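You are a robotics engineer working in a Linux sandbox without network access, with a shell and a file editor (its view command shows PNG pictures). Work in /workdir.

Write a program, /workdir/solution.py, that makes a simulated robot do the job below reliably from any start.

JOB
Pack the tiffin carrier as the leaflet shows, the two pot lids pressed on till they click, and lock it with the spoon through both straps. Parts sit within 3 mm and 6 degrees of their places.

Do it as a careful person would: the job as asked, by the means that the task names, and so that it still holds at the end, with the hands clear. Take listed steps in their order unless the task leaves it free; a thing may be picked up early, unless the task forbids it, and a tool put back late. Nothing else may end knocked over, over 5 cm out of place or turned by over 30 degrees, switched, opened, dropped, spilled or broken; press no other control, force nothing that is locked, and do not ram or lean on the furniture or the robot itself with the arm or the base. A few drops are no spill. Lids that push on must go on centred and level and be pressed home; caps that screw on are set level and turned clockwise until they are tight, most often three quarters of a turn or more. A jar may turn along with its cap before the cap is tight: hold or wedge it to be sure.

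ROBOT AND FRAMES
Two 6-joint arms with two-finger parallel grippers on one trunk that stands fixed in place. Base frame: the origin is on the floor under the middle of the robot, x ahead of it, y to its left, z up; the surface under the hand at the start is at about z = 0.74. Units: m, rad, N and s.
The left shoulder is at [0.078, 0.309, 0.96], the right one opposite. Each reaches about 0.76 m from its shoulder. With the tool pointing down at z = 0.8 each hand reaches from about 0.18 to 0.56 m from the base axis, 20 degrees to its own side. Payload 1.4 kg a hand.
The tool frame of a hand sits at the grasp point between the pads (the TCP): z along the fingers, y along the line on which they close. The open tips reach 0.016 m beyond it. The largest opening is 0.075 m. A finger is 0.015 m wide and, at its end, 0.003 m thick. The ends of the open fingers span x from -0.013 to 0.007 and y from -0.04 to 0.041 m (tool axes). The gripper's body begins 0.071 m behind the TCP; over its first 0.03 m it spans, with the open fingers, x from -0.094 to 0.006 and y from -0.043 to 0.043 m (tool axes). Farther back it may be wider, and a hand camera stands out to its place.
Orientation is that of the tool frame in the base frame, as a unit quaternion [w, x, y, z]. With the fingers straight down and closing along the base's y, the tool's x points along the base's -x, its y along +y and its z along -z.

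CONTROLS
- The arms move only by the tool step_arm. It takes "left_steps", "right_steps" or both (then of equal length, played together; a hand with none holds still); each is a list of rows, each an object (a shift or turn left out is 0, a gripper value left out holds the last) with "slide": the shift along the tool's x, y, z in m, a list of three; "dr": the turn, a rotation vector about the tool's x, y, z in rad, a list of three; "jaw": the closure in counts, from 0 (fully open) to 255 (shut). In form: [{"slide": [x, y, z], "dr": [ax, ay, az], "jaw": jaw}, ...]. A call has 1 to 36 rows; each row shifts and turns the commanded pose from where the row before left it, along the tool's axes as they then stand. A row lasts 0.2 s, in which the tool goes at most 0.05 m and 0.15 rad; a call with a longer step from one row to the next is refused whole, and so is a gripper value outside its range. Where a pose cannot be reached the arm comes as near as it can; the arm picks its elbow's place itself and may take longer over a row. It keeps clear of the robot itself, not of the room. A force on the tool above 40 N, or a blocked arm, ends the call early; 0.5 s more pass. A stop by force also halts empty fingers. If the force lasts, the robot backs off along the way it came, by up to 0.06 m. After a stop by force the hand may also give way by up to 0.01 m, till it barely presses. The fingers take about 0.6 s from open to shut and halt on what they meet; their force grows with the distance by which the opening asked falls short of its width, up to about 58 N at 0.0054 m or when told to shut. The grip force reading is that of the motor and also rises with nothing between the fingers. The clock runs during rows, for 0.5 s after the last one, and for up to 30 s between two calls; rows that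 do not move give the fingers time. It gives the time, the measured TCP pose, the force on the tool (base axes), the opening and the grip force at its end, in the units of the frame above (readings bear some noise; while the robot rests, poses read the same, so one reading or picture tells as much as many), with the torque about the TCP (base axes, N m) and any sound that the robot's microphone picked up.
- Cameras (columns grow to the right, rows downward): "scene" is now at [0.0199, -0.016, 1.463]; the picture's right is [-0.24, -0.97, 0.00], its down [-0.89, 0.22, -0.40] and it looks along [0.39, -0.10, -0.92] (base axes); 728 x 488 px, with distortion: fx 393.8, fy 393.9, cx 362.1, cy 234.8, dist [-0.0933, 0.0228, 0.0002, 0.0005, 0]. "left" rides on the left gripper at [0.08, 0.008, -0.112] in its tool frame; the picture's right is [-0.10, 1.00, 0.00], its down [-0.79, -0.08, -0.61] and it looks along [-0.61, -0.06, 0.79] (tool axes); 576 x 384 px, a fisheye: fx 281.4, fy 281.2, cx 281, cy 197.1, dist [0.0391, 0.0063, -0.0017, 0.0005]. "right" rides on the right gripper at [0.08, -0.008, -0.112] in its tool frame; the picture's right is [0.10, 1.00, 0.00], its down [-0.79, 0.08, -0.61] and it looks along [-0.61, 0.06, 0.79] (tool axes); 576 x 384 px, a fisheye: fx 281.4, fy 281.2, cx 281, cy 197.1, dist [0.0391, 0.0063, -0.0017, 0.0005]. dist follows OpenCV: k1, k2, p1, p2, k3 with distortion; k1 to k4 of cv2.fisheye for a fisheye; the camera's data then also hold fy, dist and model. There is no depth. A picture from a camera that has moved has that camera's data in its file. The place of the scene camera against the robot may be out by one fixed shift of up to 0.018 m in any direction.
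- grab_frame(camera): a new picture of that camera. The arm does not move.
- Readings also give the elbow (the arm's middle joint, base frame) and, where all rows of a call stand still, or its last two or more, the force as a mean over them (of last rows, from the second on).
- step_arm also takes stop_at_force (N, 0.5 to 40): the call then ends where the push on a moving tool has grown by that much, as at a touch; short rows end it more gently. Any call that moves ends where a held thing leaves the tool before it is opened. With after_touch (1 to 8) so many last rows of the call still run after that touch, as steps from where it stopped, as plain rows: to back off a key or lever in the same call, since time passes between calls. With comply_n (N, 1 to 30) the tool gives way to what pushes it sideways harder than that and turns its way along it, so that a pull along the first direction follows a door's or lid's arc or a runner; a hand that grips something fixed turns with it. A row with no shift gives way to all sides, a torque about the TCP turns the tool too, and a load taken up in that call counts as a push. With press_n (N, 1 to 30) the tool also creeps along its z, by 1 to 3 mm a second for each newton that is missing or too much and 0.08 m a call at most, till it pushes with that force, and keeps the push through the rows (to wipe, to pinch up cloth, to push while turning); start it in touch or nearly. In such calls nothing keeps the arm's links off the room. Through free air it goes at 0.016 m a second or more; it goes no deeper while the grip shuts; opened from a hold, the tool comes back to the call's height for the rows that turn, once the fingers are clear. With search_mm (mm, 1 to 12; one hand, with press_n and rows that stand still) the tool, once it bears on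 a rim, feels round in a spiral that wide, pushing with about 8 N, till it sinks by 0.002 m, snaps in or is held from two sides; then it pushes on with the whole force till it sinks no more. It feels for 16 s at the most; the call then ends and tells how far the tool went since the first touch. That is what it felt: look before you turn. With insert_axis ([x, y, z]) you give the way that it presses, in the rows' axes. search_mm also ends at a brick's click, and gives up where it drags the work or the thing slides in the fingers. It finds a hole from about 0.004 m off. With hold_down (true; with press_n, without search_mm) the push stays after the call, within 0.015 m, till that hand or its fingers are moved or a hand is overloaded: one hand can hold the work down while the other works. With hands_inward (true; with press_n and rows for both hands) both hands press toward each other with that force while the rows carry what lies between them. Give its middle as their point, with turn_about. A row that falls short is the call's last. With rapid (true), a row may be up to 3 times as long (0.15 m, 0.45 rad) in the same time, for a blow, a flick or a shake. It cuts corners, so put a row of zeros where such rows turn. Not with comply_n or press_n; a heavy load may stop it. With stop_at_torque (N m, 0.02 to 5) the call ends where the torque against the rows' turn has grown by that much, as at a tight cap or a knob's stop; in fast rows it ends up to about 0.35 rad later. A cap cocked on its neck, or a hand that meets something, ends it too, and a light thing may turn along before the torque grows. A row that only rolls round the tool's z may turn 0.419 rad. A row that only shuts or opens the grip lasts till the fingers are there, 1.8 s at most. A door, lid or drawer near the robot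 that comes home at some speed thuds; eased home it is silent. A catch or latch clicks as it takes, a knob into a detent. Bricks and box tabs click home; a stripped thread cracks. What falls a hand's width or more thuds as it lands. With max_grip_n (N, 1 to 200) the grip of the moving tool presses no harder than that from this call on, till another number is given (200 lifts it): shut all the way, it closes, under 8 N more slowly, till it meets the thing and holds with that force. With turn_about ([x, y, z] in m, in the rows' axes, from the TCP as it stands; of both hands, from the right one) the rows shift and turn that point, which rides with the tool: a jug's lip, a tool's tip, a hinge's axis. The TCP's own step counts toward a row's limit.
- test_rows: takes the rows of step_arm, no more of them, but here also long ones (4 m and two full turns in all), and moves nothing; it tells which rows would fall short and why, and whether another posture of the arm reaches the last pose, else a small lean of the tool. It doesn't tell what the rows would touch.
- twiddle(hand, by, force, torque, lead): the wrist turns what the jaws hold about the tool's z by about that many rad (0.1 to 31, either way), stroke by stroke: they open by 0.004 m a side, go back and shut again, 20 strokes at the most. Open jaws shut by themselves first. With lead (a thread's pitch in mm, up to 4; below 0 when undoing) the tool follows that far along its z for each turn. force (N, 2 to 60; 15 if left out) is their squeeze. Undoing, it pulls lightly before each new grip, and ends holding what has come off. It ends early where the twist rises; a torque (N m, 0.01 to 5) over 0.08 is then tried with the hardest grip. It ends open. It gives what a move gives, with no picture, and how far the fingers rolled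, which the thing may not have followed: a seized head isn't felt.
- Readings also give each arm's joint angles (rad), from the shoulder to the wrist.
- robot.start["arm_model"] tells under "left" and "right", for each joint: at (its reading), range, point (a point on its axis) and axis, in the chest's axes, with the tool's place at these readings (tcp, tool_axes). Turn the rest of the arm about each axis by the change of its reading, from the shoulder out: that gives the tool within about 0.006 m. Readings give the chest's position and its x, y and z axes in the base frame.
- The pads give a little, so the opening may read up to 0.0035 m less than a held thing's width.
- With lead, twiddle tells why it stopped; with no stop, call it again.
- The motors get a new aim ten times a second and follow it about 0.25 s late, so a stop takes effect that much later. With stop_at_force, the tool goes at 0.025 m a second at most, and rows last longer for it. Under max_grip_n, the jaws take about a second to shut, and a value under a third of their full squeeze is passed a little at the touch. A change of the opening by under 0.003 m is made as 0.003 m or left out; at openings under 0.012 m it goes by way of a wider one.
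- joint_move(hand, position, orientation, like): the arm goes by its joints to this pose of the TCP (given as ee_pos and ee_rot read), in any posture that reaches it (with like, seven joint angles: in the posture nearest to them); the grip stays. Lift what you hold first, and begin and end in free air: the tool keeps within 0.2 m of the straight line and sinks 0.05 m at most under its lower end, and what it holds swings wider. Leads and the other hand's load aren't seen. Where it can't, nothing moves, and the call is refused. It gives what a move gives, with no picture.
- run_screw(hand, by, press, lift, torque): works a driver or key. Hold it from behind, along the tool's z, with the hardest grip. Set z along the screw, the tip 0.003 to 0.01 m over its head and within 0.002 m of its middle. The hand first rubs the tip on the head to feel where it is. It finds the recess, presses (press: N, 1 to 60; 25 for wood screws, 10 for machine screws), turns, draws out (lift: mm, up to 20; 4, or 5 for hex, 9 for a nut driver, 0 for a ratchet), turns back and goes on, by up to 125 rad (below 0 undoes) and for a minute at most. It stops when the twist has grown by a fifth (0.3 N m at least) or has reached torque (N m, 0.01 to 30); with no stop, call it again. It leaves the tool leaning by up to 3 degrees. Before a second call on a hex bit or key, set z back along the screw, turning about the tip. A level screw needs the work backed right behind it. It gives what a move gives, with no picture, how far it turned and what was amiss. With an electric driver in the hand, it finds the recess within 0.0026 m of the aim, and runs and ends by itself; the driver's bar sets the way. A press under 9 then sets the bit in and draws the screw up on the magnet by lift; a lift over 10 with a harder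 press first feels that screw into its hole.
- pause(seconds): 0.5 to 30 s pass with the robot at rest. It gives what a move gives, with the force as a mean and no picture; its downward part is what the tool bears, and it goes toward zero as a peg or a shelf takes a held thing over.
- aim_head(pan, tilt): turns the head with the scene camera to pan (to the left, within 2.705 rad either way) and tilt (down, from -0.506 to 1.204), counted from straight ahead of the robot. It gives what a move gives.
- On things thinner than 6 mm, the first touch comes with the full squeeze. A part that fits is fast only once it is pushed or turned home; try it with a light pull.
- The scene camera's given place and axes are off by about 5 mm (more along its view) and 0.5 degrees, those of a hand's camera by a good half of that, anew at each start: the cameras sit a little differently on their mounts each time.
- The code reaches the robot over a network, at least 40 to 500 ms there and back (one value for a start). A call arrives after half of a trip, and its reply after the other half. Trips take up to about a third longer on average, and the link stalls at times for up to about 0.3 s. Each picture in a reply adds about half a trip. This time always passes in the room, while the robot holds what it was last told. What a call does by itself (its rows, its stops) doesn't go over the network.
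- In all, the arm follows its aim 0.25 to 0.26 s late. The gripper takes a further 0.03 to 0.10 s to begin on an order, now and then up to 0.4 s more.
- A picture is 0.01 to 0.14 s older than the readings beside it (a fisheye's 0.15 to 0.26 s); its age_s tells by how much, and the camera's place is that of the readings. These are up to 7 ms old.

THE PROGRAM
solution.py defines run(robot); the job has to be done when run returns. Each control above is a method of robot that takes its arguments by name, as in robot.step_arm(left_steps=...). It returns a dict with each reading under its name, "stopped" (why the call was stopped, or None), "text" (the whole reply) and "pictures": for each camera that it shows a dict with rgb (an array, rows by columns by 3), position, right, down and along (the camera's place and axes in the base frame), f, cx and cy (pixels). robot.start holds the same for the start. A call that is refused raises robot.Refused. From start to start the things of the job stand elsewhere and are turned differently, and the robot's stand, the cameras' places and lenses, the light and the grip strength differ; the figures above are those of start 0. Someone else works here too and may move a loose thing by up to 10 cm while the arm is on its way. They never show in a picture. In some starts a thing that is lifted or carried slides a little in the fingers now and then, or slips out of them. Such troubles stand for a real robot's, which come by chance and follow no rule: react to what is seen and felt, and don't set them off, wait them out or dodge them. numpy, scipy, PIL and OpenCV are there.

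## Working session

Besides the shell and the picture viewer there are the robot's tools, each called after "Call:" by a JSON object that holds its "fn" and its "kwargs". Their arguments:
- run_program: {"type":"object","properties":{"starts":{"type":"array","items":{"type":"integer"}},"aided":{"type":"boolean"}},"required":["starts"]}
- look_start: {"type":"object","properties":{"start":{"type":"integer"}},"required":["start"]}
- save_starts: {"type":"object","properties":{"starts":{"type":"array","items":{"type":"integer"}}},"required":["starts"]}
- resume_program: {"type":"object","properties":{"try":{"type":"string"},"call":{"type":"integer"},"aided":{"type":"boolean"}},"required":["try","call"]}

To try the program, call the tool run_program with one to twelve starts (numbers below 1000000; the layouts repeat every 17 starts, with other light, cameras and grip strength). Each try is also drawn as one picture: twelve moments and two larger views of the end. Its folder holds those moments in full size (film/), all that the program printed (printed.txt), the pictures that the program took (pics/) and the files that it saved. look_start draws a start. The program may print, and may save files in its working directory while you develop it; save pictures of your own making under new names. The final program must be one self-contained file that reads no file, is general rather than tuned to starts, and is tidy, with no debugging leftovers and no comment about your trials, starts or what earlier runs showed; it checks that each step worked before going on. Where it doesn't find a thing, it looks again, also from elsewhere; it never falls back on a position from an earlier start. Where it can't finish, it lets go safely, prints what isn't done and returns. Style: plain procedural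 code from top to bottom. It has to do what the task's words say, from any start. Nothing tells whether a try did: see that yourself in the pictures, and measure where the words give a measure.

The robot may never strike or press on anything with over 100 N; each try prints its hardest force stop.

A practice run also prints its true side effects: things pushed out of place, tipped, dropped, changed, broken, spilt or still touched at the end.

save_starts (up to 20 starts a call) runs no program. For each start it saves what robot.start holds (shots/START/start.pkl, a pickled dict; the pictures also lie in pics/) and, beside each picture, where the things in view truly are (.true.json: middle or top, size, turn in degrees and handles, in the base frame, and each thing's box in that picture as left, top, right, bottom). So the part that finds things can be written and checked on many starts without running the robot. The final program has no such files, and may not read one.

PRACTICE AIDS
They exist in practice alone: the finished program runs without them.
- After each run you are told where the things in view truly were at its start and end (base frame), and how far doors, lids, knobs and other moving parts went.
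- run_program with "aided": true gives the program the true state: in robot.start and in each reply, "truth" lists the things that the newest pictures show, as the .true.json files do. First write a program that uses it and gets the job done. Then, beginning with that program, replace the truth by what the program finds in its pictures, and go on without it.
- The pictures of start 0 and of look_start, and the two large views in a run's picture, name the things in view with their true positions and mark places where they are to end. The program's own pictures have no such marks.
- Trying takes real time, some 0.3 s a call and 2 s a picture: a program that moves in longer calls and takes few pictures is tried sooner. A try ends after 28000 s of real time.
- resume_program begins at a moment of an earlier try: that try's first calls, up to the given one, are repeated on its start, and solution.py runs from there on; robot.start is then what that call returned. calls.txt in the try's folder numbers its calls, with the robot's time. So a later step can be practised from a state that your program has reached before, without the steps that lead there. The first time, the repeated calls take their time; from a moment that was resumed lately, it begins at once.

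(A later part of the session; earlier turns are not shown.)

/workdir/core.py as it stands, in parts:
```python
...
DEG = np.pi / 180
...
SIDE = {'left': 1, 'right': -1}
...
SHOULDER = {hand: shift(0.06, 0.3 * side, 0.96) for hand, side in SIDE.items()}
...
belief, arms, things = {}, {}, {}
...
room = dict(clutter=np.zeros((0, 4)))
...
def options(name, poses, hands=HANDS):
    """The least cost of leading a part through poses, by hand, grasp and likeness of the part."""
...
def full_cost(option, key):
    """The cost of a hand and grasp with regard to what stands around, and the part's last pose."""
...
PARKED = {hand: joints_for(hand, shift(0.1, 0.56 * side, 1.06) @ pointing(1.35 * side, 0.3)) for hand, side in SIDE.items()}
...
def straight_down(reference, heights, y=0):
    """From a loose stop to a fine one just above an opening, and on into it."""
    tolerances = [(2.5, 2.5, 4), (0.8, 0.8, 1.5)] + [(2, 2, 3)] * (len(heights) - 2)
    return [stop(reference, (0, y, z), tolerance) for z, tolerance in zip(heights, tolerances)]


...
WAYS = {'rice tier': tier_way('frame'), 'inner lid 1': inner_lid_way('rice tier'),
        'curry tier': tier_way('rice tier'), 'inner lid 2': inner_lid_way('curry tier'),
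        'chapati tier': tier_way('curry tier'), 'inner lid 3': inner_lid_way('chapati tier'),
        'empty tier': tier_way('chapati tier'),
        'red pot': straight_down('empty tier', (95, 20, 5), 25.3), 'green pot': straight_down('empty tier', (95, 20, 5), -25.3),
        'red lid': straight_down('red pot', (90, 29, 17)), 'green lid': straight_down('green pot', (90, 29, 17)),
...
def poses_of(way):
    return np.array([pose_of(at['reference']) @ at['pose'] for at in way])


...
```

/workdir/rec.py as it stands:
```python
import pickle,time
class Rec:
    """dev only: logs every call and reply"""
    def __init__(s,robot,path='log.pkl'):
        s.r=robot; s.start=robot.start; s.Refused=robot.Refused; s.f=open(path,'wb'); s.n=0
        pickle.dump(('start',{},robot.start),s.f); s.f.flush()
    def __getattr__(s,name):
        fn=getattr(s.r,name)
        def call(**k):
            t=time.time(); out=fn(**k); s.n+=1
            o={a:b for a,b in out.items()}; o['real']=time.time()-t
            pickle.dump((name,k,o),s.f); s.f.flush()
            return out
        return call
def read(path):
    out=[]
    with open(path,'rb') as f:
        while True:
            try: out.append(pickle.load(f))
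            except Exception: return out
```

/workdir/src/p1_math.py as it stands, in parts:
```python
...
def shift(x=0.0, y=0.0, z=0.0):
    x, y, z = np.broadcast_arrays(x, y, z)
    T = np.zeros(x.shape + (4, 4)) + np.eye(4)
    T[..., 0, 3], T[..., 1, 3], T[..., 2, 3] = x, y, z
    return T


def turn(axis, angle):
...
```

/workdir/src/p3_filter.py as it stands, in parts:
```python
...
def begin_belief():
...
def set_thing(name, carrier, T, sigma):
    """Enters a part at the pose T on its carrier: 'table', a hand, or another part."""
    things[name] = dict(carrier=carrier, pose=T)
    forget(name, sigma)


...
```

```bash
cd /workdir; cat src/p4_plan.py src/p5_move.py
```

```text
# ---------------------------------------------------------------- room to move
# Paths are arrays of joint readings. A cargo is a part's name with its pose in the hand.

FAR = 0.06
STAND_FRONT, STAND_TOP = 0.135, 0.89
room = dict(clutter=np.zeros((0, 4)))


def balls(points, radius=0.0):
    return np.column_stack([points, np.broadcast_to(radius, len(points))])


def arm_balls(hand, q):
    frames = true_links(hand, q)
    starts, ends, radii = arm_rods(hand, frames)
    along = starts + np.linspace(0, 1, 7)[:, None, None] * (ends - starts)
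    fingers = [apply(frames[6] @ shift(y=aside), piece['corners']) for piece, aside in hand_pieces(arms[hand]['width'])]
    return np.vstack([balls(along.reshape(-1, 3), np.tile(radii, 7) + 0.01), balls(np.vstack(fingers), 0.02)])


def surroundings(without=()):
    """Balls (x, y, z, radius) that stand for all things in the room but the arms and the named parts."""
    neck = balls(block_points((-20,), (0,), np.arange(900, 1500, 50)), 0.075)
    parts = [balls(apply(pose_of(name), SHAPES[name]['points'])) for name in things if name not in without]
    return np.vstack([room['clutter'], neck] + parts)


def clearance(hand, path, width, others, cargo=None, ground=True):
    """How near the arm, the hand and its cargo come to anything, at each point of a path."""
    frames = true_links(hand, path)
    starts, ends, radii = arm_rods(hand, frames)
    corners = np.vstack([piece['corners'] + (0, aside, 0) for piece, aside in hand_pieces(width)])
    body = apply(frames[6], corners)
    gap = np.minimum(FAR, np.maximum(body[..., 0] - STAND_FRONT, body[..., 2] - STAND_TOP).min(1))
    for end in (starts[:, 1:], ends[:, 1:]):
        above = np.minimum(end[..., 2] - TABLE, np.maximum(end[..., 0] - STAND_FRONT, end[..., 2] - STAND_TOP))
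        gap = np.minimum(gap, (above - radii[1:]).min(1))
    if ground:
        gap = np.minimum(gap, body[..., 2].min(1) - TABLE)
    foot = starts[:, :1] - (0, 0, 0.07)
    outer = np.concatenate([body, ends[:, -1:]], 1)
    own = rod_distance(outer, np.concatenate([foot, starts[:, :1]], 1), np.concatenate([starts[:, :1], ends[:, :1]], 1))
    gap = np.minimum(gap, own.min((1, 2)) - 0.075)
    for i in range(len(radii)):
        span = np.vstack([starts[:, i], ends[:, i]])
        reach = (radii[i] + FAR + others[:, 3])[:, None]
        near = others[((others[:, :3] > span.min(0) - reach) & (others[:, :3] < span.max(0) + reach)).all(1)]
        if len(near):
            distance = rod_distance(near[:, :3], starts[:, i:i + 1], ends[:, i:i + 1])[..., 0]
            gap = np.minimum(gap, (distance - near[:, 3]).min(1) - radii[i])
    local = apply(inverse(frames[6]), others[:, :3])
    local[..., 1] = np.abs(local[..., 1])
    at, which = np.nonzero((np.abs(local - (-0.045, 0, -0.034)) - others[:, 3:] < np.array([52, 65, 50]) * MM + FAR).all(-1))
    near = local[at, which]
    inside = [((near - (0, aside, 0)) @ piece['planes'][:, :3].T + piece['planes'][:, 3]).max(1)
              for piece, aside in [(PALM, 0)] + [(piece, width / 2) for piece in FINGERS[1]]]
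    np.minimum.at(gap, at, np.min(inside, 0) - others[which, 3])
    if cargo:
        shape, T = SHAPES[cargo[0]], frames[6] @ cargo[1]
        local = apply(inverse(T), others[:, :3]) / MM
        local[..., 0] = np.maximum(np.abs(local[..., 0]) - shape['radius'] + shape['girth'], 0)
        aside = np.linalg.norm(local[..., :2], axis=-1) - shape['girth']
        beyond = np.maximum(aside, np.abs(local[..., 2] - shape['height'] / 2) - shape['height'] / 2) * MM
        front = np.maximum(T[:, 0, 3] - shape['radius'] * MM - STAND_FRONT, T[:, 2, 3] - STAND_TOP)
        own = rod_distance(T[:, None, :3, 3], starts[:, :1], ends[:, :1])[:, 0, 0] - shape['radius'] * MM - 0.06
        gap = np.min([gap, (beyond - others[:, 3]).min(1), front, own, T[:, 2, 3] - TABLE], 0)
    return gap


def straight(hand, poses, step=0.008):
    """The path along straight lines through the given poses of the tool."""
    way = [poses[0]]
    for a, b in zip(poses, poses[1:]):
        motion = to_six(inverse(a) @ b)
        count = int(max(np.linalg.norm(motion[:3]), 0.2 * np.linalg.norm(motion[3:])) / step) + 1
        way += [a @ to_pose(motion * (i + 1) / count) for i in range(count)]
    return readings_for(hand, np.array(way))


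def levelled(hand, path, cargo):
    if cargo is None:
        return path
    T = true_links(hand, path)[6] @ cargo[1]
    return readings_for(hand, shift(*T[:, :3, 3].T) @ turn('z', heading(T)) @ inverse(cargo[1]))


def travel(a, b):
    return np.linalg.norm((a - b) * (0.45, 0.45, 0.4, 0.22, 0.17, 0.1), axis=-1)


def blend(hand, a, b, cargo):
    """From one posture to another by the joints, with the cargo kept level on the way."""
    share = np.linspace(0, 1, int(travel(a, b) / 0.015) + 3)[:, None]
    path = levelled(hand, a + share * (b - a), cargo)
    return path + (1 - share) * (a - path[0]) + share * (b - path[-1])


def route(hand, start, goal, width, cargo=None, margin=0.022):
    """A free path between two postures: the shortest over waypoints above them and strewn between."""
    others = np.vstack([surroundings(cargo[:1] if cargo else ()), arm_balls(OTHER[hand], arms[OTHER[hand]]['q'])])
    ends = np.array([start, goal])
    tight = clearance(hand, ends, width, others, cargo)
    tools = true_links(hand, ends)[6]

    def passable(path):
        away = np.linalg.norm(true_links(hand, path)[6][:, None, :3, 3] - tools[:, :3, 3], axis=-1)
        wanted = np.minimum(margin, (tight - 0.003 + 0.25 * np.maximum(away - 0.01, 0)).min(1))
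        return ((joint_room(path) > min(0.03, joint_room(ends).min() - 0.01))
                & (clearance(hand, path, width, others, cargo) > wanted))

    nodes = ends
    for count in (30, 120, 300):
        rise = np.repeat(np.arange(0.04, 0.3, 0.04), 2)
        above = readings_for(hand, shift(z=rise) @ np.tile(tools, (len(rise) // 2, 1, 1)))
        between = start + rng.uniform(-0.1, 1.1, (count, 6)).mean(1, keepdims=True) * (goal - start)
        between = np.where(rng.random((count, 1)) < 0.5, between, ends[rng.integers(2, size=count)])
        offsets = rng.normal((-0.03, 0, 0.1), (0.06, 0.06, 0.09), (count, 3))
        strewn = readings_for(hand, shift(*offsets.T) @ true_links(hand, between + rng.normal(0, 0.15, (count, 6)))[6])
        fresh = levelled(hand, np.vstack([above, strewn]) if count == 30 else strewn, cargo)
        nodes = np.vstack([nodes, fresh[passable(fresh)]])
        cost, legs = travel(nodes[:, None], nodes) + 0.03, {}
        for _ in range(2 * count):
            before = dijkstra(cost, indices=0, return_predecessors=True)[1]
            if before[1] < 0:
                break
            chain = [1]
            while chain[0] != 0:
                chain.insert(0, before[chain[0]])
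            for i, j in zip(chain, chain[1:]):
                if (i, j) not in legs:
                    legs[i, j] = blend(hand, nodes[i], nodes[j], cargo)
                    if not passable(legs[i, j]).all() or np.abs(np.diff(legs[i, j], axis=0)).max() > 0.35:
                        cost[i, j] = cost[j, i] = np.inf
                        break
            else:
                return np.vstack([start[None]] + [legs[pair][1:] for pair in zip(chain, chain[1:])])
    raise Trouble(f'no free way for the {hand} hand')


# ---------------------------------------------------------------- where to take hold

def grasps(name):
    """Poses of the tool on a part, with their cost: the camera sees best with little lean."""
    shape = SHAPES[name]
    around, yaw, roll, lean = grid(shape.get('around', (0,)), shape.get('facings', (0,)), shape.get('rolls', (0,)),
                                   range(-32, 57, 8))
    poses = (turn('z', around * DEG) @ shift(*np.array(shape['hold']) * MM) @ turn('x', roll * DEG)
             @ pointing(yaw * DEG, lean * DEG) @ inverse(PINCH))
    return poses, (np.maximum(0, lean - 12) / 18) ** 2 + (np.minimum(0, lean) / 25) ** 2 + (roll / 20) ** 2 + (around / 90) ** 2


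def likenesses(name):
    """The turns about its axis that leave a part looking the same."""
    return turn('z', np.arange(0, 2 * np.pi - 0.01, SHAPES[name].get('period', 10 * DEG)))


def opening(name):
    return min(0.075, (SHAPES[name]['thickness'] + 2 * SHAPES[name]['spare']) * MM)


def strain(path):
    """The cost of postures near the ends of the joints' travel or with a nearly straight elbow."""
    return (np.maximum(0, 1 - joint_room(path) / 0.3) ** 2 + np.maximum(0, 1 - (path[..., 2] - CRANK) / 0.7) ** 2
            + 0.05 * path[..., 5] ** 2)


def options(name, poses, hands=HANDS):
    """The least cost of leading a part through poses, by hand, grasp and likeness of the part."""
    tools, own = grasps(name)
    ways = poses @ likenesses(name)[:, None]
    least = np.full((2, len(tools), len(ways)), np.inf)
    for hand in hands:
        keys = readings_for(hand, ways @ tools[:, None, None])
        least[HANDS.index(hand)] = np.where(joint_room(keys).min(-1) > 0.06, strain(keys).max(-1) + own[:, None] / 2, np.inf)
    return dict(name=name, ways=ways, tools=tools, least=least, known={}, others=surroundings((name,)))


def full_cost(option, key):
    """The cost of a hand and grasp with regard to what stands around, and the part's last pose."""
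    if key not in option['known']:
        hand, grasp, width = HANDS[key[0]], option['tools'][key[1]], opening(option['name'])
        costs, best = option['least'][key], (np.inf, None)
        for i in np.argsort(costs):
            if costs[i] >= best[0]:
                break
            way = option['ways'][i]
            keys = readings_for(hand, way @ grasp)
            own = balls(apply(way[-1], SHAPES[option['name']]['points']))
            gap = min(clearance(hand, keys, width, option['others'], ground=False).min(),
                      0.006 + clearance(hand, keys[-1:], width, own, ground=False)[0])
            if gap > 0.002:
                path = straight(hand, way @ grasp, 0.015)
                gap = min(gap, clearance(hand, path, width, option['others'], ground=False).min())
                cost = costs[i] + 3 * max(0, 1 - gap / 0.014) ** 2
                if gap > 0.002 and cost < best[0] and np.abs(np.diff(path, axis=0)).max() < 0.3:
                    best = (cost, way[-1])
        option['known'][key] = best
    return option['known'][key]


def pair_bounds(first, last):
    return first['least'].min(-1) + last['least'].min(-1)


def best_leg(first, last, limit=np.inf):
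    """The cheapest hand and grasp that serve at both ends of a leg."""
    bounds, best = pair_bounds(first, last), dict(cost=limit)
    for key in zip(*np.unravel_index(np.argsort(bounds, None), bounds.shape)):
        if bounds[key] >= best['cost']:
            break
        cost, end = full_cost(last, key)
        if cost < best['cost'] and cost + full_cost(first, key)[0] < best['cost']:
            best = dict(cost=cost + full_cost(first, key)[0], hand=HANDS[key[0]], grasp=last['tools'][key[1]],
                        start=full_cost(first, key)[1], end=end)
    return best if 'hand' in best else dict(cost=np.inf)


def free_spots(name, near, count, reserved=()):
    """Places on the table with room for a part, the nearest to a point first."""
    spots = np.column_stack(grid(np.arange(0.2, 0.6, 0.01), np.arange(-0.6, 0.4, 0.01)))
    others = np.vstack([surroundings((name,)), *reserved])
    gap = (cdist(spots, others[:, :2]) - others[:, 3]).min(1)
    gap = np.minimum(gap, spots[:, 0] - STAND_FRONT) - SHAPES[name]['radius'] * MM
    costs = np.where(gap > 0.01, np.linalg.norm(spots - near, axis=1) + 2 * np.maximum(0, 0.03 - gap), np.inf)
    chosen = []
    while len(chosen) < count and costs.min() < np.inf:
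        chosen.append(spots[np.argmin(costs)])
        costs[np.linalg.norm(spots - chosen[-1], axis=1) < 0.04] = np.inf
    return chosen


# ---------------------------------------------------------------- moving the arms
# A joint trails its aim by its friction and gives way to loads; the aims sent make up for both.

STIFFNESS = np.array([80, 80, 80, 10, 10, 10])
FRICTION = np.array([4, 4, 4, 6, 6, 5]) * 1e-3
JITTER = np.array([2.2, 3, 3, 2.5, 2.2, 2.2]) * 1e-3
PARKED = {hand: joints_for(hand, shift(0.1, 0.56 * side, 1.06) @ pointing(1.35 * side, 0.3)) for hand, side in SIDE.items()}
SUBSETS = np.array(list(itertools.product((0, 1), repeat=6)))


def read_arms(reply):
    """Takes the joints' readings, made finer by the reading of the tool's position."""
    for hand, arm in arms.items():
        q = np.delete(reply[hand + '_joint angles'], 2)
        frames = links(hand, q)
        tool = frames[6][:3, 3]
        J = adjoint(shift(*-tool))[:3] @ joint_twists(hand, frames).T
        q = q + J.T @ np.linalg.solve(J @ J.T + 0.01 * np.eye(3), reply[hand + '_ee_pos'] - tool)
        loosen_play(hand, q - arm.get('q', q))
        arm.update(q=q, width=reply[hand + '_gripper_width'])


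def begin_arms(robot):
    for hand in SIDE:
        arms[hand] = dict(load=np.zeros(3), load_at=np.zeros(3), bias=np.zeros(6), gap=0.075)
    read_arms(robot.start)
    for hand in SIDE:
        take_aim(robot, hand)


def take_aim(robot, hand):
    """Sets the arm's aim to where it stands, so that the aim is known."""
    arm = arms[hand]
    aim = aims_for(hand, arm['q'], np.zeros(6), arm['load'])
    T = links(hand, aim)[6]
    arm.update(aim=aim, way=np.zeros(6))
    read_arms(robot.joint_move(hand=hand, position=T[:3, 3].tolist(),
                               orientation=np.roll(Rotation.from_matrix(T[:3, :3]).as_quat(), 1).tolist()))


def aims_for(hand, q, way, load):
    """The aims at which joints that move the given way (1, -1 or 0) come to rest at q under a load."""
    arm, frames = arms[hand], links(hand, q)
    twists = joint_twists(hand, frames)
    borne = torques(twists, apply(frames[6], arm['load_at'][None])[..., 0, :], load)
    friction = FRICTION + 0.09 * np.abs(borne + own_weight(frames, twists)) / STIFFNESS
    return np.clip(q + arm['bias'] + way * friction - borne / STIFFNESS, LOWEST + 0.002, HIGHEST - 0.002)


def paced(path, speed):
    """A path as rows of 0.2 s that speed up and slow down smoothly."""
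    along = np.r_[0, np.cumsum(np.maximum(travel(path[1:], path[:-1]), 0.2 * np.abs(np.diff(path, axis=0)).max(1)))]
    count = int(along[-1] / (0.2 * speed) + 0.7) + 1
    pace = np.minimum(np.minimum(np.arange(1, count + 3), np.arange(count + 2, 0, -1)), 3) if count > 1 else np.ones(1)
    marks = along[-1] * np.cumsum(pace) / pace.sum()
    return np.column_stack([np.interp(marks, along, joint) for joint in path.T])


def rows_to(hand, aims):
    """The rows that lead from the present aim through the given ones."""
    rows, T = [], links(hand, arms[hand]['aim'])[6]
    for goal in links(hand, aims)[6]:
        step = to_six(inverse(T) @ goal)
        for left in range(int(max(np.linalg.norm(step[:3]) / 0.048, np.linalg.norm(step[3:]) / 0.145)) + 1, 0, -1):
            step = to_six(inverse(T) @ goal) / left
            rows.append(dict(slide=step[:3].tolist(), dr=step[3:].tolist()))
            T = T @ to_pose(step)
    arms[hand]['aim'] = aims[-1]
    return rows + [{}, {}]


def send(robot, hand, rows, **options):
    """Plays rows and notes any click; a stop by force ends the step."""
    for first in range(0, len(rows), 36):
        reply = robot.step_arm(**{hand + '_steps': rows[first:first + 36]}, **options)
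        read_arms(reply)
        arms[hand]['clicked'] = arms[hand].get('clicked') or 'click' in reply['text']
        if reply['stopped']:
            take_aim(robot, hand)
            raise Trouble(f'the {hand} hand was stopped: {reply["stopped"]}')
    return reply


def learn_bias(hand, wanted, moved):
    """Joints that fell short of where they were sent, or went beyond it, will do much the same next time."""
    arm = arms[hand]
    short = wanted - arm['q']
    unhindered = np.abs(short).max() < 0.018
    arm['bias'] = np.clip(0.92 * arm['bias'] + 0.55 * unhindered * moved * np.clip(short, -0.008, 0.008), -0.012, 0.012)


def jaw_for(gap):
    return int(np.clip(round(255 - gap / 0.075 * 247), 0, 255)) if gap < 0.075 else 0


def drive(robot, hand, path, speed=0.2, load=None, gap=None):
    """Follows a path, while the load borne and the fingers' opening go over to new values."""
    arm, free = arms[hand], load is None
    goals = paced(np.vstack([arm['q'], path]), speed)
    load = arm['load'] if free else np.array(load, float)
    if len(goals) < 4 and np.linalg.norm(load - arm['load']) > 1:
        goals = np.vstack([goals, goals[[-1, -1, -1]]])
    loads = arm['load'] + np.linspace(0, 1, len(goals) + 1)[1:, None] * (load - arm['load'])
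    ways, last = [np.zeros(6)], arm['q']
    for q in goals:
        moving = np.abs(q - last) > 0.0012
        ways.append(np.where(moving, np.sign(q - last), ways[-1]))
        last = np.where(moving, q, last)
    rows = rows_to(hand, aims_for(hand, goals, np.array(ways[1:]), loads))
    if gap is not None and gap != arm['gap']:
        rows[0] = dict(rows[0], jaw=jaw_for(gap))
        arm['gap'] = gap
    arm.update(load=load, wanted=goals[-1])
    send(robot, hand, rows)
    learn_bias(hand, goals[-1], free * 0.6 * np.abs(ways[-1]))


def nudge(robot, hand, step):
    """A small step of some joints; the others get their aims set so that they stay where they are."""
    arm = arms[hand]
    wanted = arm['wanted'] = arm['q'] + step
    aim = aims_for(hand, wanted, np.sign(step), arm['load'])
    send(robot, hand, rows_to(hand, aim[None]))
    learn_bias(hand, wanted, np.abs(np.sign(step)))


def best_step(hand, nose, goal, tolerance):
    """The joint step that best brings a pose on the hand to a goal; every joint moved adds its jitter."""
    frames = true_links(hand, arms[hand]['q'])
    miss = to_six(inverse(goal) @ frames[6] @ nose) / tolerance
    J = adjoint(inverse(goal)) @ joint_twists(hand, frames).T / tolerance[:, None] * SUBSETS[:, None]
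    steps = np.linalg.solve(np.swapaxes(J, 1, 2) @ J + 100 * np.eye(6), (-miss @ J)[..., None])
    costs = ((miss + (J @ steps)[..., 0]) ** 2).sum(1) + 0.5 * ((J * JITTER) ** 2).sum((1, 2))
    return steps[np.argmin(costs), :, 0] * (np.abs(miss).max() > 1)


def settle(robot, hand, nose, goal, tolerance, tries=4):
    """Nudges until the readings put a pose on the hand at its goal; tells whether it was there already."""
    for count in range(tries):
        step = best_step(hand, nose, goal, tolerance)
        if not step.any():
            return count == 0
        nudge(robot, hand, step)
    return False


def fingers(robot, hand, gap, **options):
    arms[hand]['gap'] = gap
    send(robot, hand, [dict(jaw=jaw_for(gap)), {}, {}], **options)


def cargo_of(hand):
    return next(((name, relative(name, hand)) for name in things if things[name]['carrier'] == hand), None)


def go(robot, hand, goal, gap=None):
    """Takes a free way to a posture."""
    arm, cargo = arms[hand], cargo_of(hand)
    path = route(hand, arm['q'], goal, max(arm['width'], gap or 0), cargo)
    drive(robot, hand, path, 0.12 if cargo else 0.2, gap=gap)


def slide(robot, hand, poses, speed=0.06, load=None):
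    """Goes straight through the given poses of the tool."""
    drive(robot, hand, straight(hand, [pose_of(hand), *poses])[1:], speed, load)


def park(robot, hand):
    if travel(arms[hand]['q'], PARKED[hand]) > 0.03:
        go(robot, hand, PARKED[hand], 0.075)


def picture_of(robot, camera):
    return prepare(robot.grab_frame(camera=camera)['pictures'][camera], camera)


def look(robot, camera):
    for name, thing in things.items():
        if thing['carrier'] in SIDE:
            doubt(name, spread(0.5, 0.5, 0.5, 0.5))
    return study(picture_of(robot, camera))
```

```bash
cd /workdir; cat src/p7_work.py; cat devrun.py solution.py; cat tools/f6.py tools/fake.py tools/ov.py tools/dev.py
```

```text
# ---------------------------------------------------------------- the parts' ways into the carrier
# A stop on a part's way: the thing it is reckoned from, the place on that and the tolerance (mm).
# The last stop is where the part is to stay. Tiers and the top lid enter between the straps from
# the side, so that they cannot catch on the straps' tips.

def stop(reference, place, tolerance):
    return dict(reference=reference, pose=shift(*np.array(place) * MM), tolerance=np.array(tolerance) * MM)


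def straight_down(reference, heights, y=0):
    """From a loose stop to a fine one just above an opening, and on into it."""
    tolerances = [(2.5, 2.5, 4), (0.8, 0.8, 1.5)] + [(2, 2, 3)] * (len(heights) - 2)
    return [stop(reference, (0, y, z), tolerance) for z, tolerance in zip(heights, tolerances)]


def tier_way(below):
    z = 3.5 if below == 'frame' else 46
    return [stop('frame', (0, 55, 206), (1.5, 6, 3)), stop('frame', (0, 0, 206), (2, 2, 3)), stop('frame', (0, 0, 172), (2.5, 2.5, 5)),
            stop(below, (0, 0, z + 9), (1, 1, 2)), stop(below, (0, 0, z), (2, 2, 2))]


def inner_lid_way(tier):
    return [stop('frame', (0, 0, 238), (3, 3, 4))] + straight_down(tier, (0, 55, 44, 27.8))[1:]


WAYS = {'rice tier': tier_way('frame'), 'inner lid 1': inner_lid_way('rice tier'),
        'curry tier': tier_way('rice tier'), 'inner lid 2': inner_lid_way('curry tier'),
        'chapati tier': tier_way('curry tier'), 'inner lid 3': inner_lid_way('chapati tier'),
        'empty tier': tier_way('chapati tier'),
        'red pot': straight_down('empty tier', (95, 20, 5), 25.3), 'green pot': straight_down('empty tier', (95, 20, 5), -25.3),
        'red lid': straight_down('red pot', (90, 29, 17)), 'green lid': straight_down('green pot', (90, 29, 17)),
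        'top lid': [stop('frame', (0, 55, 204), (1.5, 6, 3)), stop('empty tier', (0, 0, 55), (0.8, 0.8, 1.5)),
                    stop('empty tier', (0, 0, 44.5), (2, 2, 2))],
        'handle': straight_down('frame', (245, 231, 220, 207)),
        'spoon': [stop('frame', (175, 0, 212), (3, 1.5, 1.5)), stop('frame', (158, 0, 209), (2, 1, 0.8)),
                  stop('frame', (140, 0, 208.5), (3, 1, 1)), stop('frame', (45, 0, 208.5), (3, 1, 1)),
                  stop('frame', (14, 0, 208.5), (1, 2, 2))]}


def rise_of(name):
    """How far above its grasp a hand comes and goes."""
    return max(45, SHAPES[name]['height'] - SHAPES[name]['hold'][2] + 25) * MM


def table_way(name, spot, yaw):
    """The way down onto a spot of the table."""
    T = shift(*spot) @ turn('z', yaw)
    return [dict(stop('table', (0, 0, 0), (4, 4, 4)), pose=shift(z=z) @ T) for z in (rise_of(name), 0)]


def poses_of(way):
    return np.array([pose_of(at['reference']) @ at['pose'] for at in way])


def like(name, T, near):
    """The likeness of a part's pose T whose heading is closest to that of the pose near."""
    angle = heading(inverse(T) @ near)
    return T @ turn('z', angle - wrap(angle, SHAPES[name]['period']) if 'period' in SHAPES[name] else angle)


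def goal_at(name, at):
    return like(name, poses_of([at])[0], pose_of(name))


def miss_at(name, at):
    """How far a part is off a stop: its shift and turn in the stop's axes."""
    goal = poses_of([at])[0]
    return to_six(inverse(goal) @ like(name, pose_of(name), goal))


def plan(name, way):
    """The next leg for a part: along its way or, where no grasp serves well, to a spot between."""
    picks = options(name, shift(z=np.array([rise_of(name), 0])) @ pose_of(name))
    puts = options(name, poses_of(way), HANDS if way[-1]['reference'] == 'table' else ('right',))
    best = dict(best_leg(picks, puts), way=way)
    total, between = best['cost'], []
    if total > DETOUR + picks['least'].min() + puts['least'].min():
        for spot in free_spots(name, HANDOVER, 10):
            for yaw in np.arange(0, SHAPES[name].get('period', 0.1) - 0.01, np.pi / 6):
                down = table_way(name, spot, yaw)
                middle = options(name, poses_of(down))
                between.append((DETOUR + pair_bounds(picks, middle).min() + pair_bounds(middle, puts).min(), middle, down))
    for bound, middle, down in sorted(between, key=lambda entry: entry[0])[:15]:
        if bound < total - 0.5:
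            second = best_leg(middle, puts, total - DETOUR)['cost']
            first = best_leg(picks, middle, total - DETOUR - second) if second < np.inf else dict(cost=np.inf)
            if DETOUR + first['cost'] + second < total:
                best, total = dict(first, way=down), DETOUR + first['cost'] + second
    if total == np.inf:
        raise Trouble(f'no hand can take the {name} to its place')
    return best


DETOUR, HANDOVER = 1.0, (0.33, 0.0)

# ---------------------------------------------------------------- picking up and putting down

def weight_of(name):
    return (0, 0, -9.81 * SHAPES[name]['mass'])


def pick(robot, hand, name, grasp):
    """Takes a part by a grasp (the tool's pose on the part) and lifts it."""
    shape, hold = SHAPES[name], shift(*(grasp @ PINCH)[:3, 3])
    park(robot, OTHER[hand])
    go(robot, hand, readings_for(hand, shift(z=rise_of(name)) @ pose_of(name) @ grasp), opening(name))
    look(robot, hand)
    for rise, tolerance in ((rise_of(name) - 0.023, spread(2.5, 4, 2, 2)), (0, spread(1.8, 1.4, 1.5, 1.5))):
        slide(robot, hand, [shift(z=rise) @ pose_of(name) @ grasp])
        look(robot, hand)
        if not settle(robot, hand, inverse(grasp) @ hold, shift(z=rise) @ pose_of(name) @ hold, tolerance, 3):
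            look(robot, hand)
    fingers(robot, hand, 0, max_grip_n=shape.get('grip', 200))
    set_thing(name, hand, relative(name, hand), spread(2, 1.5, 1.5, 2))
    arms[hand]['load_at'] = apply(relative(name, hand), UP[None] * 0.3 * shape['height'] * MM)[0]
    look(robot, hand)
    slide(robot, hand, [shift(z=0.008) @ pose_of(hand)], load=weight_of(name))
    slide(robot, hand, [shift(z=0.04) @ pose_of(hand)])
    doubt(name, spread(1.5, 1.5, 2, 1.5))
    look(robot, hand)


def tool_for(hand, name, T):
    """The tool's pose that brings the part in the hand to the pose T."""
    return T @ inverse(relative(name, hand))


def look_inside(robot, hand, way):
    """A look while a part may be touching the carrier and shifting it."""
    if way[-1]['reference'] != 'table':
        doubt('frame', spread(0.6, 0.1, 0.2, 0.6))
    return look(robot, hand)


def align(robot, hand, name, way, at):
    """Nudges and looks in turn till the leading point of the part in the hand is at a stop."""
    nose = shift(SHAPES[name].get('nose', 0) * MM)
    tolerance = np.r_[at['tolerance'], 1 * DEG, 1 * DEG, (15 * at['tolerance'][1] if 'period' in SHAPES[name] else 0.3)]
    for _ in range(4):
        goal = poses_of([at])[0]
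        if settle(robot, hand, inverse(pose_of(hand)) @ like(name, pose_of(name), goal) @ nose, goal @ nose, tolerance):
            return
        look_inside(robot, hand, way)


def lag_at(name, way, index):
    """How far a part is short of a stop, along the way there."""
    ends = poses_of(way[index - 1:index + 1])[:, :3, 3]
    return (ends[1] - pose_of(name)[:3, 3]) @ unit(ends[1] - ends[0])


def rub(robot, hand, name, way, index, radius):
    """Leans a part lightly on what holds it up and circles, so that it finds its opening."""
    goal = shift(z=max(0, lag_at(name, way, index) - 0.004)) @ goal_at(name, way[index])
    circle = [goal @ shift(radius * np.cos(a), radius * np.sin(a)) for a in np.arange(0, 9.5, 0.7)] if radius else []
    slide(robot, hand, [tool_for(hand, name, T) for T in circle + [goal]], 0.015, (0, 0, 1))
    look_inside(robot, hand, way)
    note(f'rub {radius}', name, way[index])


def put(robot, hand, name, way, end):
    """Takes the part in the hand along its way; end is the likeness in which it is to arrive."""
    go(robot, hand, readings_for(hand, tool_for(hand, name, like(name, poses_of(way)[0], end))))
    look_inside(robot, hand, way)
    index, setbacks = 0, 0
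    while index < len(way) - 1:
        note('arrive', name, way[index])
        align(robot, hand, name, way, way[index])
        note('aligned', name, way[index])
        index += 1
        last = index == len(way) - 1
        if last:
            checkpoint(robot, name + ' hover')
        slide(robot, hand, [tool_for(hand, name, goal_at(name, way[index]))], 0.03 if last else 0.06, weight_of(name))
        look_inside(robot, hand, way)
        if last and 'pot' in way[index]['reference']:
            return press(robot, hand, name, way)
        allowed = 0.002 if last else 0.006
        if (last or lag_at(name, way, index) > allowed) and name != 'spoon':
            note('down', name, way[index])
            for radius in (0, 0.0015, 0.0025):
                rub(robot, hand, name, way, index, radius)
                if lag_at(name, way, index) < allowed:
                    break
        if lag_at(name, way, index) > allowed + 0.002 * (name == 'spoon'):
            note('BLOCKED', name, way[index])
            setbacks, index = setbacks + 1, index - 1
            slide(robot, hand, [tool_for(hand, name, goal_at(name, way[index]))], 0.05, weight_of(name))
            look_inside(robot, hand, way)
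            if setbacks > 2:
                raise Trouble(f'the {name} does not go in')


def press(robot, hand, name, way):
    at = way[-1]
    note('down', name, at)
    rub(robot, hand, name, way, len(way) - 1, 0)
    arms[hand]['clicked'] = False
    for force in (6, 12, 18, 24, 30):
        drive(robot, hand, arms[hand]['q'][None], 0.02, (0, 0, force))
        look_inside(robot, hand, way)
        note(f'press {force}', name, at)
        if arms[hand]['clicked']:
            break


def let_go(robot, hand, name, way):
    at = way[-1]
    if np.abs(arms[hand]['load']).max() > 1.5:
        drive(robot, hand, arms[hand]['q'][None], load=(0, 0, 0))
    arms[hand]['load'] = np.zeros(3)
    fingers(robot, hand, opening(name))
    set_thing(name, at['reference'], like(name, relative(name, at['reference']), at['pose']), spread(1.5, 1.5, 1.2, 1.5))
    above = max(rise_of(name), (TABLE + 0.245 - pose_of(hand)[2, 3]) * (at['reference'] != 'table'))
    for up in (0.025, above - 0.025):
        slide(robot, hand, [shift(z=up) @ pose_of(hand)], 0.08)
        look_inside(robot, hand, way)
        note('left', name, at)
    for flat in ('frame', name):
        if things[flat]['carrier'] == 'table':
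            lay_flat(flat)


def bring(robot, name, way):
    """Takes a part along a way, by way of the table where it has to change grasps."""
    leg = {}
    while leg.get('way') is not way:
        leg = plan(name, way)
        hand = leg['hand']
        print('=====', name, hand, round(leg['cost'], 1), 'lean %.0f' % (tilt(leg['grasp'] @ DOWN) / DEG), leg['grasp'][:3, 3] / MM,
              'direct' if leg['way'] is way else 'between', leg['end'][:2, 3] / MM)
        set_turned(name, inverse(pose_of(name)) @ leg['start'])
        pick(robot, hand, name, leg['grasp'])
        print('  in hand', to_six(leg['grasp'] @ relative(name, hand)) * (1e3, 1e3, 1e3, 57, 57, 57))
        put(robot, hand, name, leg['way'], leg['end'])
        let_go(robot, hand, name, leg['way'])
        if name == 'spoon' and leg['way'] is not way:
            SHAPES[name]['raised'] = 0
        checkpoint(robot, name + (' done' if leg['way'] is way else ' between'))


# ---------------------------------------------------------------- the job

def site_frame(robot):
    """Stands the frame where the right hand works best: its straps nearly in line with that arm."""
    reach, angle = grid(np.arange(0.34, 0.415, 0.005), np.arange(0, 56, 1) * DEG)
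    spots = SHOULDER['right'][:2, 3] + reach[:, None] * np.c_[np.cos(angle), np.sin(angle)]
    gaps = {name: cdist(spots, apply(pose_of(name), SHAPES[name]['points'])[:, :2]).min(1) - 0.062 for name in things if name != 'frame'}
    fixed = (cdist(spots, room['clutter'][:, :2]) - room['clutter'][:, 3]).min(1) - 0.062
    costs = ((reach - 0.375) / 0.04) ** 2 + (angle - 0.5) ** 2 + 30 * np.maximum(0, 1 - fixed / 0.1)
    for name, gap in gaps.items():
        costs += np.where(gap < 0.012, 30 if name == 'spoon' else 2.5, np.maximum(0, 1.5 - gap / 0.016))
    best = np.argmin(costs)
    for name, gap in gaps.items():
        if gap[best] < 0.012:
            T = pose_of(name)
            spot = free_spots(name, T[:2, 3], 1, [(*spots[best], TABLE, 0.075)])[0]
            bring(robot, name, table_way(name, spot, heading(T)))
    bring(robot, 'frame', table_way('frame', spots[best], angle[best] - 168 * DEG))


def cover(name):
    """Parts that the newest one hides are no longer looked for."""
    order = list(WAYS)
    if name in TIERS[1:] or name == 'top lid':
        for earlier in order[:order.index(name)]:
            things[earlier]['covered'] = True


def note(*a):
    pass


def checkpoint(*a):
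    pass
"""dev only: logging, overlays, truth initialisation, checkpoints"""
import sys,os,time,pickle,glob,json,traceback
sys.path.insert(0,'/workdir'); sys.path.insert(0,'/workdir/tools')
os.environ['OMP_NUM_THREADS']='1'; os.environ['OPENBLAS_NUM_THREADS']='1'
import numpy as np, cv2
cv2.setNumThreads(1)
import core as C
from core import *
from dev import draw,label,layout,truth_list,NAMES
from rec import Rec
np.set_printoptions(precision=1,suppress=True,linewidth=200)
U=np.r_[[1e3]*3,[1/DEG]*3]
N={'pic':0}
def fm(v,d=1): return '['+' '.join(f'{x:.{d}f}' for x in v)+']'
def hook(robot,overlay=True,first=0):
    R=Rec(robot); R.n=first; st=C.study; sd=C.send
    os.makedirs('ov',exist_ok=True)
    def study(p,*a,**k):
        v=st(p,*a,**k); N['pic']+=1
        print(f"   p[{R.n}] {p['camera']}",' '.join(f"{a[:3]}{a[-1]}{'' if f['good'] else '!'}:{f['share']:.2f}/{f['surprise']:.0f}" for a,f in v.items() if not f['good'] or f['surprise']>8 or things[a]['carrier']!='table' or a=='frame'),flush=True)
        if overlay: cv2.imwrite(f"ov/{R.n:04d}{p['camera'][0]}.jpg",label(draw(p,v,1.5),f"{p['camera']} call {R.n}"),[cv2.IMWRITE_JPEG_QUALITY,85])
        return v
    def send(robot,hand,rows,**k):
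        r=sd(robot,hand,rows,**k); a=arms[hand]
        txt=r['text']; snd=[l for l in txt.split('\n') if 'sound' in l.lower() or 'hear' in l.lower() or 'short' in l.lower() or 'click' in l.lower()]
        print(f"   m[{R.n}] t={r['t']:.0f} {hand[0]} rows {len(rows)} miss {fm((a['q']-a.get('wanted',a['q']))*1e3,0)} bias {fm(a['bias']*1e3,0)} w {a['width']*1e3:.1f} F {fm(r[hand+'_force'])}",*snd,flush=True)
        return r
    def note(tag,name,at):
        print(f"  {tag}[{R.n}] {name} @{at['reference'][:5]} {at['pose'][0,3]*1e3:.0f},{at['pose'][2,3]*1e3:.0f}: {fm(miss_at(name,at)*U)} +-{fm(uncertainty(name,at['reference'])[:5]*U[:5])}",flush=True)
    def checkpoint(robot,name): save(R,name.replace(' ','_'))
    C.study=study; C.send=send; C.note=note; C.checkpoint=checkpoint
    return R
def which_layout(robot):
    p=np.array(robot.start['right_ee_pos']+robot.start['left_ee_pos'])
    return int(np.argmin([np.abs(p-np.array(o['right_ee_pos']+o['left_ee_pos'])).sum() for o in (pickle.load(open(f'/workdir/shots/{s}/start.pkl','rb')) for s in range(17))]))
def save(R,name):
    pickle.dump((belief,arms,things,room),open(f'ck_{R.n}.pkl','wb')); print(f' == checkpoint {name} at call {R.n}')
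def load(path):
    for d,s in zip((belief,arms,things,room),pickle.load(open(path,'rb'))): d.clear(); d.update(s)
def six(T): return to_six(T)*U
def truth_init(lay):
    items=layout(lay)
    for n,T in truth_list(items).items(): set_thing(n,'table',T,spread(1,0.2,0.1,1 if 'period' in SHAPES[n] else 0.01))
    F=pose_of('frame')
    if np.sin(heading(F)+0.5)>0: set_turned('frame',turn('z',np.pi))
    cl=[]
    for t in items:
        if NAMES.get(t['name'],t['name']) in SHAPES or t['name'] in ('inner lid','tiffin leaflet','spoon rest') or 'centre' not in t or t['centre'][1]>0.8: continue
        s=np.array(t['size'])/2
        P=np.column_stack(grid(*[np.linspace(-a,a,int(2*a/0.02)+2) for a in s])); cl.append(apply(shift(*t['centre'])@turn('z',t['yaw']*DEG),P))
    far=max(0.63,max(pose_of(n)[0,3]+0.07 for n in things if -0.42<pose_of(n)[1,3]<0.0))
    cl.append(block_points((far*1e3,),np.arange(-430,0,20),np.arange(740,1010,20)))
    room['clutter']=balls(np.vstack(cl),0.005)
def first_survey(robot,start):
    for h,s in SIDE.items():
        p=prepare(start['pictures'][h],h); study_fingers(p); C.study(p)
    for h,s in SIDE.items():
        for y,yaw in ((0.12,-0.7),(0.33,0.3)):
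            go(robot,h,readings_for(h,shift(0.3,y*s,1.03)@pointing(yaw*s,0.25))); p=picture_of(robot,h); study_fingers(p); C.study(p)
        park(robot,h)
import sys
sys.path.insert(0,'/workdir')
from devrun import *
def run(robot):
    lay=which_layout(robot); print('layout',lay); start=robot.start; robot=hook(robot)
    begin_belief(); begin_arms(robot); truth_init(lay); first_survey(robot,start)
    save(robot,'survey')
    try:
        site_frame(robot)
        for name,way in WAYS.items():
            bring(robot,name,way); cover(name)
        for h in SIDE: park(robot,h)
        C.look(robot,'scene')
    except Exception: traceback.print_exc(file=sys.stdout)
"""plans only"""
import sys; sys.path.insert(0,'/workdir')
from devrun import *
def fbring(robot,name,way):
    leg={}
    for k in range(4):
        t=time.time()
        try: leg=plan(name,way)
        except Trouble: print(f' !!{name}',end=''); leg=dict(way=way); set_thing(name,way[-1]['reference'],way[-1]['pose'],0.001); return
        at=leg['way'][-1]; set_thing(name,at['reference'],at['pose'],0.001)
        print(f" {name[:3]+name[-1] if k==0 else '>'}:{leg['hand'][0]}{leg['cost']:.1f}/{tilt(leg['grasp']@DOWN)/DEG:.0f}",end=(f'({time.time()-t:.0f}s)' if time.time()-t>4 else ''))
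        if leg['way'] is way: break
C.bring=fbring
for lay in eval(sys.argv[1]):
    begin_belief()
    for h in SIDE: arms[h]=dict(q=PARKED[h],width=0.075,load=np.zeros(3),load_at=np.zeros(3))
    truth_init(lay); print(lay,end=' ')
    if 'red pot' not in things: set_thing('red pot','table',shift(0.6,0.45),0.001)
    site_frame(None); F=pose_of('frame'); print(' @',(F[:2,3]*1e3).round(),'r%.0f'%(1e3*np.hypot(F[0,3]-0.06,F[1,3]+0.3)),end='')
    for n,w in WAYS.items(): fbring(None,n,w)
    print(flush=True)
"""dry run without pictures: checks that the code runs"""
import sys,os,pickle; sys.path.insert(0,'/workdir'); os.makedirs('/tmp/fake',exist_ok=True); os.chdir('/tmp/fake')
import numpy as np
from core import *
class Fake:
    Refused=ValueError
    def __init__(s,n):
        s.start=pickle.load(open(f'/workdir/shots/{n}/start.pkl','rb')); s.o={k:v for k,v in s.start.items() if k!='pictures'}; s.T={}
    def set(s,h,T):
        s.T[h]=T; s.o=dict(s.o); s.o[h+'_joint angles']=list(np.insert(joints_for(h,T),2,0)); s.o['stopped']=None; s.o[h+'_ee_pos']=list(T[:3,3]); return s.o
    def joint_move(s,hand,position,orientation,**k):
        T=shift(*position); T[:3,:3]=Rotation.from_quat(np.roll(orientation,-1)).as_matrix(); return s.set(hand,T)
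    def step_arm(s,**k):
        for h in SIDE:
            if h+'_steps' not in k: continue
            T=s.T[h]
            for r in k[h+'_steps']:
                assert np.linalg.norm(r.get('slide',[0]))<=0.05 and np.linalg.norm(r.get('dr',[0]))<=0.15
                T=T@to_pose(r.get('slide',[0,0,0])+r.get('dr',[0,0,0]))
                if 'jaw' in r: s.o[h+'_gripper_width']=0.075*(1-r['jaw']/255)
            s.set(h,T)
        return s.o
    def aim_head(s,**k): return s.o
    def grab_frame(s,camera): p=dict(s.start['pictures'][camera]); p['rgb']=p['rgb']*0; return dict(pictures={camera:p})
import solution
solution.run(Fake(int(sys.argv[1])))
from dev import *
# ov.py run[_start] calls... : sheet of overlays
run=glob.glob(f'/workdir/runs/{sys.argv[1]}*')[0]; ims=[]; sc=1.0
for a in sys.argv[2:]:
    if a.startswith('x'): sc=float(a[1:]); continue
    for f in sorted(glob.glob(f'{run}/ov/{int(a):04d}*.jpg')): ims.append(cv2.resize(cv2.imread(f),None,fx=sc,fy=sc,interpolation=cv2.INTER_AREA))
sheet(ims)
import sys,json,pickle,time,glob
sys.path.insert(0,'/workdir')
import numpy as np, cv2
import core as C
from core import *
from rec import read
np.set_printoptions(precision=2,suppress=True,linewidth=170)
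NAMES={'tiffin frame':'frame','green chutney pot':'green pot','red pickle pot':'red pot','carrying handle':'handle','locking spoon':'spoon','green pot lid':'green lid','red pot lid':'red lid'}
def truth_list(items):
    out={};n=0
    for t in items:
        name=NAMES.get(t['name'],t['name'])
        if name=='inner lid': n+=1; name=f'inner lid {n}'
        if name in SHAPES and 'centre' in t:
            out[name]=shift(t['centre'][0],t['centre'][1],t['foot_top_z'][0]-TABLE)@turn('z',t['yaw']*DEG)
    return out
def layout(start):
    items=[]
    for s in range(start%17,51,17):
        for f in sorted(glob.glob(f'/workdir/shots/{s}/pics/*.true.json'),reverse=True):
            for t in json.load(open(f))['things']:
                if not any(u['name']==t['name'] and np.hypot(u['centre'][0]-t['centre'][0],u['centre'][1]-t['centre'][1])<0.02 for u in items): items.append(t)
    return items
def set_arms(o):
    for h in SIDE:
        q=np.delete(o[h+'_joint angles'],2)
        T=shift(*o[h+'_ee_pos']); w,x,y,z=o[h+'_ee_rot']; T[:3,:3]=Rotation.from_quat([x,y,z,w]).as_matrix()
        if h in arms and 'q' in arms[h] and belief: loosen_play(h,q-arms[h]['q'])
        arms.setdefault(h,dict(load=np.zeros(3),load_at=np.zeros(3)))
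        arms[h].update(q=q,width=o[h+'_gripper_width'])
def draw(pic,verdict,scale=2,allthings=False):
    im=cv2.resize((255*(pic['rgb'][:,:,::-1]/255.)**0.7).astype(np.uint8),None,fx=scale,fy=scale,interpolation=cv2.INTER_CUBIC)
    for name,f in verdict.items():
        uv=project(pic,apply(f['pose'],f['edges'][:,:3]))
        for p,h in zip(uv,f['hits']):
            col=((0,255,0) if h>0.5 else (0,0,255)) if f.get('good',True) else ((255,255,0) if h>0.5 else (255,0,255))
            cv2.circle(im,tuple(((p+0.5)*scale*16-8).round().astype(int)),16,col,-1,cv2.LINE_AA,4)
    if 'clear' in pic:
        m=cv2.resize(pic['clear'],None,fx=scale,fy=scale,interpolation=cv2.INTER_NEAREST); cs,_=cv2.findContours(m,cv2.RETR_LIST,cv2.CHAIN_APPROX_SIMPLE); cv2.drawContours(im,cs,-1,(0,160,255),1)
    return im if pic['camera']=='scene' else im[::-1,::-1].copy()
def sheet(ims,W=1730,f='/workdir/view/a.png'):
    x=y=hh=0; pos=[]
    for im in ims:
        if x+im.shape[1]>W: x=0;y+=hh+2;hh=0
        pos.append((x,y)); x+=im.shape[1]; hh=max(hh,im.shape[0])
    S=np.zeros((y+hh,max(p[0]+im.shape[1] for p,im in zip(pos,ims)),3),np.uint8)
    for im,(x,y) in zip(ims,pos): S[y:y+im.shape[0],x:x+im.shape[1]]=im
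    cv2.imwrite(f,S)
def label(im,s): cv2.putText(im,str(s),(5,16),0,0.55,(0,255,255),1); return im
```

View /workdir/start0/pics/000_scene.png

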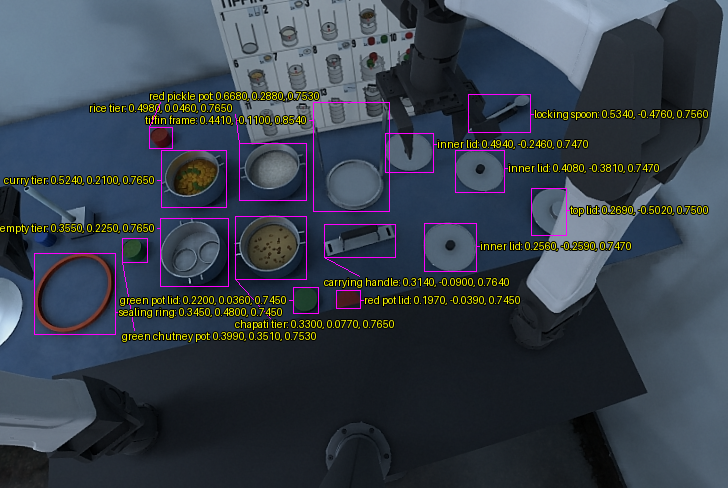

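```bash
cd /workdir/tools; cat > f7.py <<'EOF'
"""costs of the pot ways against height / reach"""
import sys; sys.path.insert(0,'/workdir')
from devrun import *
begin_belief()
for h in SIDE: arms[h]=dict(q=PARKED[h],width=0.075,load=np.zeros(3),load_at=np.zeros(3))
def setup(r,ang,delta,upto):
    things.clear(); room['clutter']=np.zeros((0,4))
    p=SHOULDER['right'][:2,3]+r*np.array([np.cos(ang),np.sin(ang)])
    set_thing('frame','table',shift(*p)@turn('z',ang-np.pi+delta*DEG),0.001)
    for n,w in WAYS.items():
        if n==upto: break
        set_thing(n,w[-1]['reference'],w[-1]['pose'],0.001)
def best(name,way):
    o=options(name,poses_of(way),('right',)); L=o['least'][1].min(-1); res=[]
    for g in np.argsort(L)[:20]:
        if L[g]<np.inf:
            c,e=full_cost(o,(1,g)); res.append((c,g))
    if not res or min(res)[0]==np.inf: return 'inf'
    c,g=min(res); return '%.1f/%.0f'%(c,np.arctan2(-o['tools'][g][0,2],-o['tools'][g][2,2])/DEG*-1)
if __name__=='__main__':
  for delta in (0,12):
    for r in (0.30,0.33,0.36,0.39,0.41):
        print('d',delta,'r',r,end=': ')
        for n,y in (('red pot',25.3),('green pot',-25.3)):
            setup(r,0.5,delta,n); print(n,[best(n,straight_down('empty tier',(z,20,5),y)) for z in (20,60,75,95)],end=' ')
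        for n in ('red lid','green lid'):
            setup(r,0.5,delta,n); print(n,[best(n,straight_down(n[:-3]+'pot',(z,29,17))) for z in (55,70,90)],end=' ')
        print()
EOF
OMP_NUM_THREADS=1 python f7.py
```

```text
d 0 r 0.3: red pot ['0.6/0', '0.6/0', '0.7/0', '1.0/0'] green pot ['0.6/0', '0.6/0', '0.7/0', '1.0/0'] red lid ['0.7/0', '0.8/0', '1.0/0'] green lid ['0.7/0', '0.8/0', '1.0/0'] 
d 0 r 0.33: red pot ['0.6/0', '0.6/0', '0.8/0', '1.1/0'] green pot ['0.6/0', '0.6/0', '0.8/0', '1.1/0'] red lid ['0.7/0', '0.8/0', '1.0/0'] green lid ['0.7/0', '0.8/0', '1.0/0'] 
d 0 r 0.36: red pot ['0.6/0', '0.7/0', '0.9/0', '2.1/-8'] green pot ['0.6/0', '0.7/0', '0.9/0', '2.1/-8'] red lid ['0.8/0', '0.9/0', '1.2/-8'] green lid ['0.8/0', '0.9/0', '1.2/-8'] 
d 0 r 0.39: red pot ['0.6/0', '0.9/0', '1.1/0', '3.2/32'] green pot ['0.6/0', '0.9/0', '1.1/0', '3.2/32'] red lid ['0.9/0', '1.1/0', '2.5/-8'] green lid ['0.9/0', '1.1/0', '2.5/-8'] 
d 0 r 0.41: red pot ['0.6/0', '1.1/0', '2.1/-8', '3.9/40'] green pot ['0.6/0', '1.1/0', '2.1/-8', '3.9/40'] red lid ['1.0/0', '1.3/-8', '2.7/-8'] green lid ['1.0/0', '1.3/-8', '2.7/-8'] 
d 12 r 0.3: red pot ['0.6/0', '0.6/0', '0.8/0', '1.0/0'] green pot ['0.5/0', '0.6/0', '0.7/0', '1.0/0'] red lid ['0.7/0', '0.8/-8', '0.9/-8'] green lid ['0.7/0', '0.7/0', '0.9/0'] 
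d 12 r 0.33: red pot ['0.6/0', '0.7/0', '0.8/0', '1.1/-8'] green pot ['0.5/0', '0.6/0', '0.8/0', '1.1/0'] red lid ['0.8/0', '0.8/-8', '0.9/-8'] green lid ['0.7/0', '0.8/0', '1.0/0'] 
d 12 r 0.36: red pot ['0.6/0', '0.7/0', '0.9/0', '1.2/-8'] green pot ['0.5/0', '0.7/0', '0.9/0', '2.3/8'] red lid ['0.8/0', '0.8/-8', '1.0/-8'] green lid ['0.7/0', '0.9/0', '1.2/0'] 
d 12 r 0.39: red pot ['0.6/0', '0.9/0', '1.1/-8', '2.0/32'] green pot ['0.6/0', '0.9/0', '1.2/0', 'inf'] red lid ['0.8/-8', '0.9/-8', '1.2/-8'] green lid ['0.9/0', '1.1/0', '2.1/8'] 
d 12 r 0.41: red pot ['0.6/0', '1.0/-8', '1.3/-8', '2.2/32'] green pot ['0.6/0', '1.1/0', '2.4/8', 'inf'] red lid ['0.9/-8', '1.1/-8', '1.4/-8'] green lid ['1.0/0', '1.3/0', 'inf'] 
```

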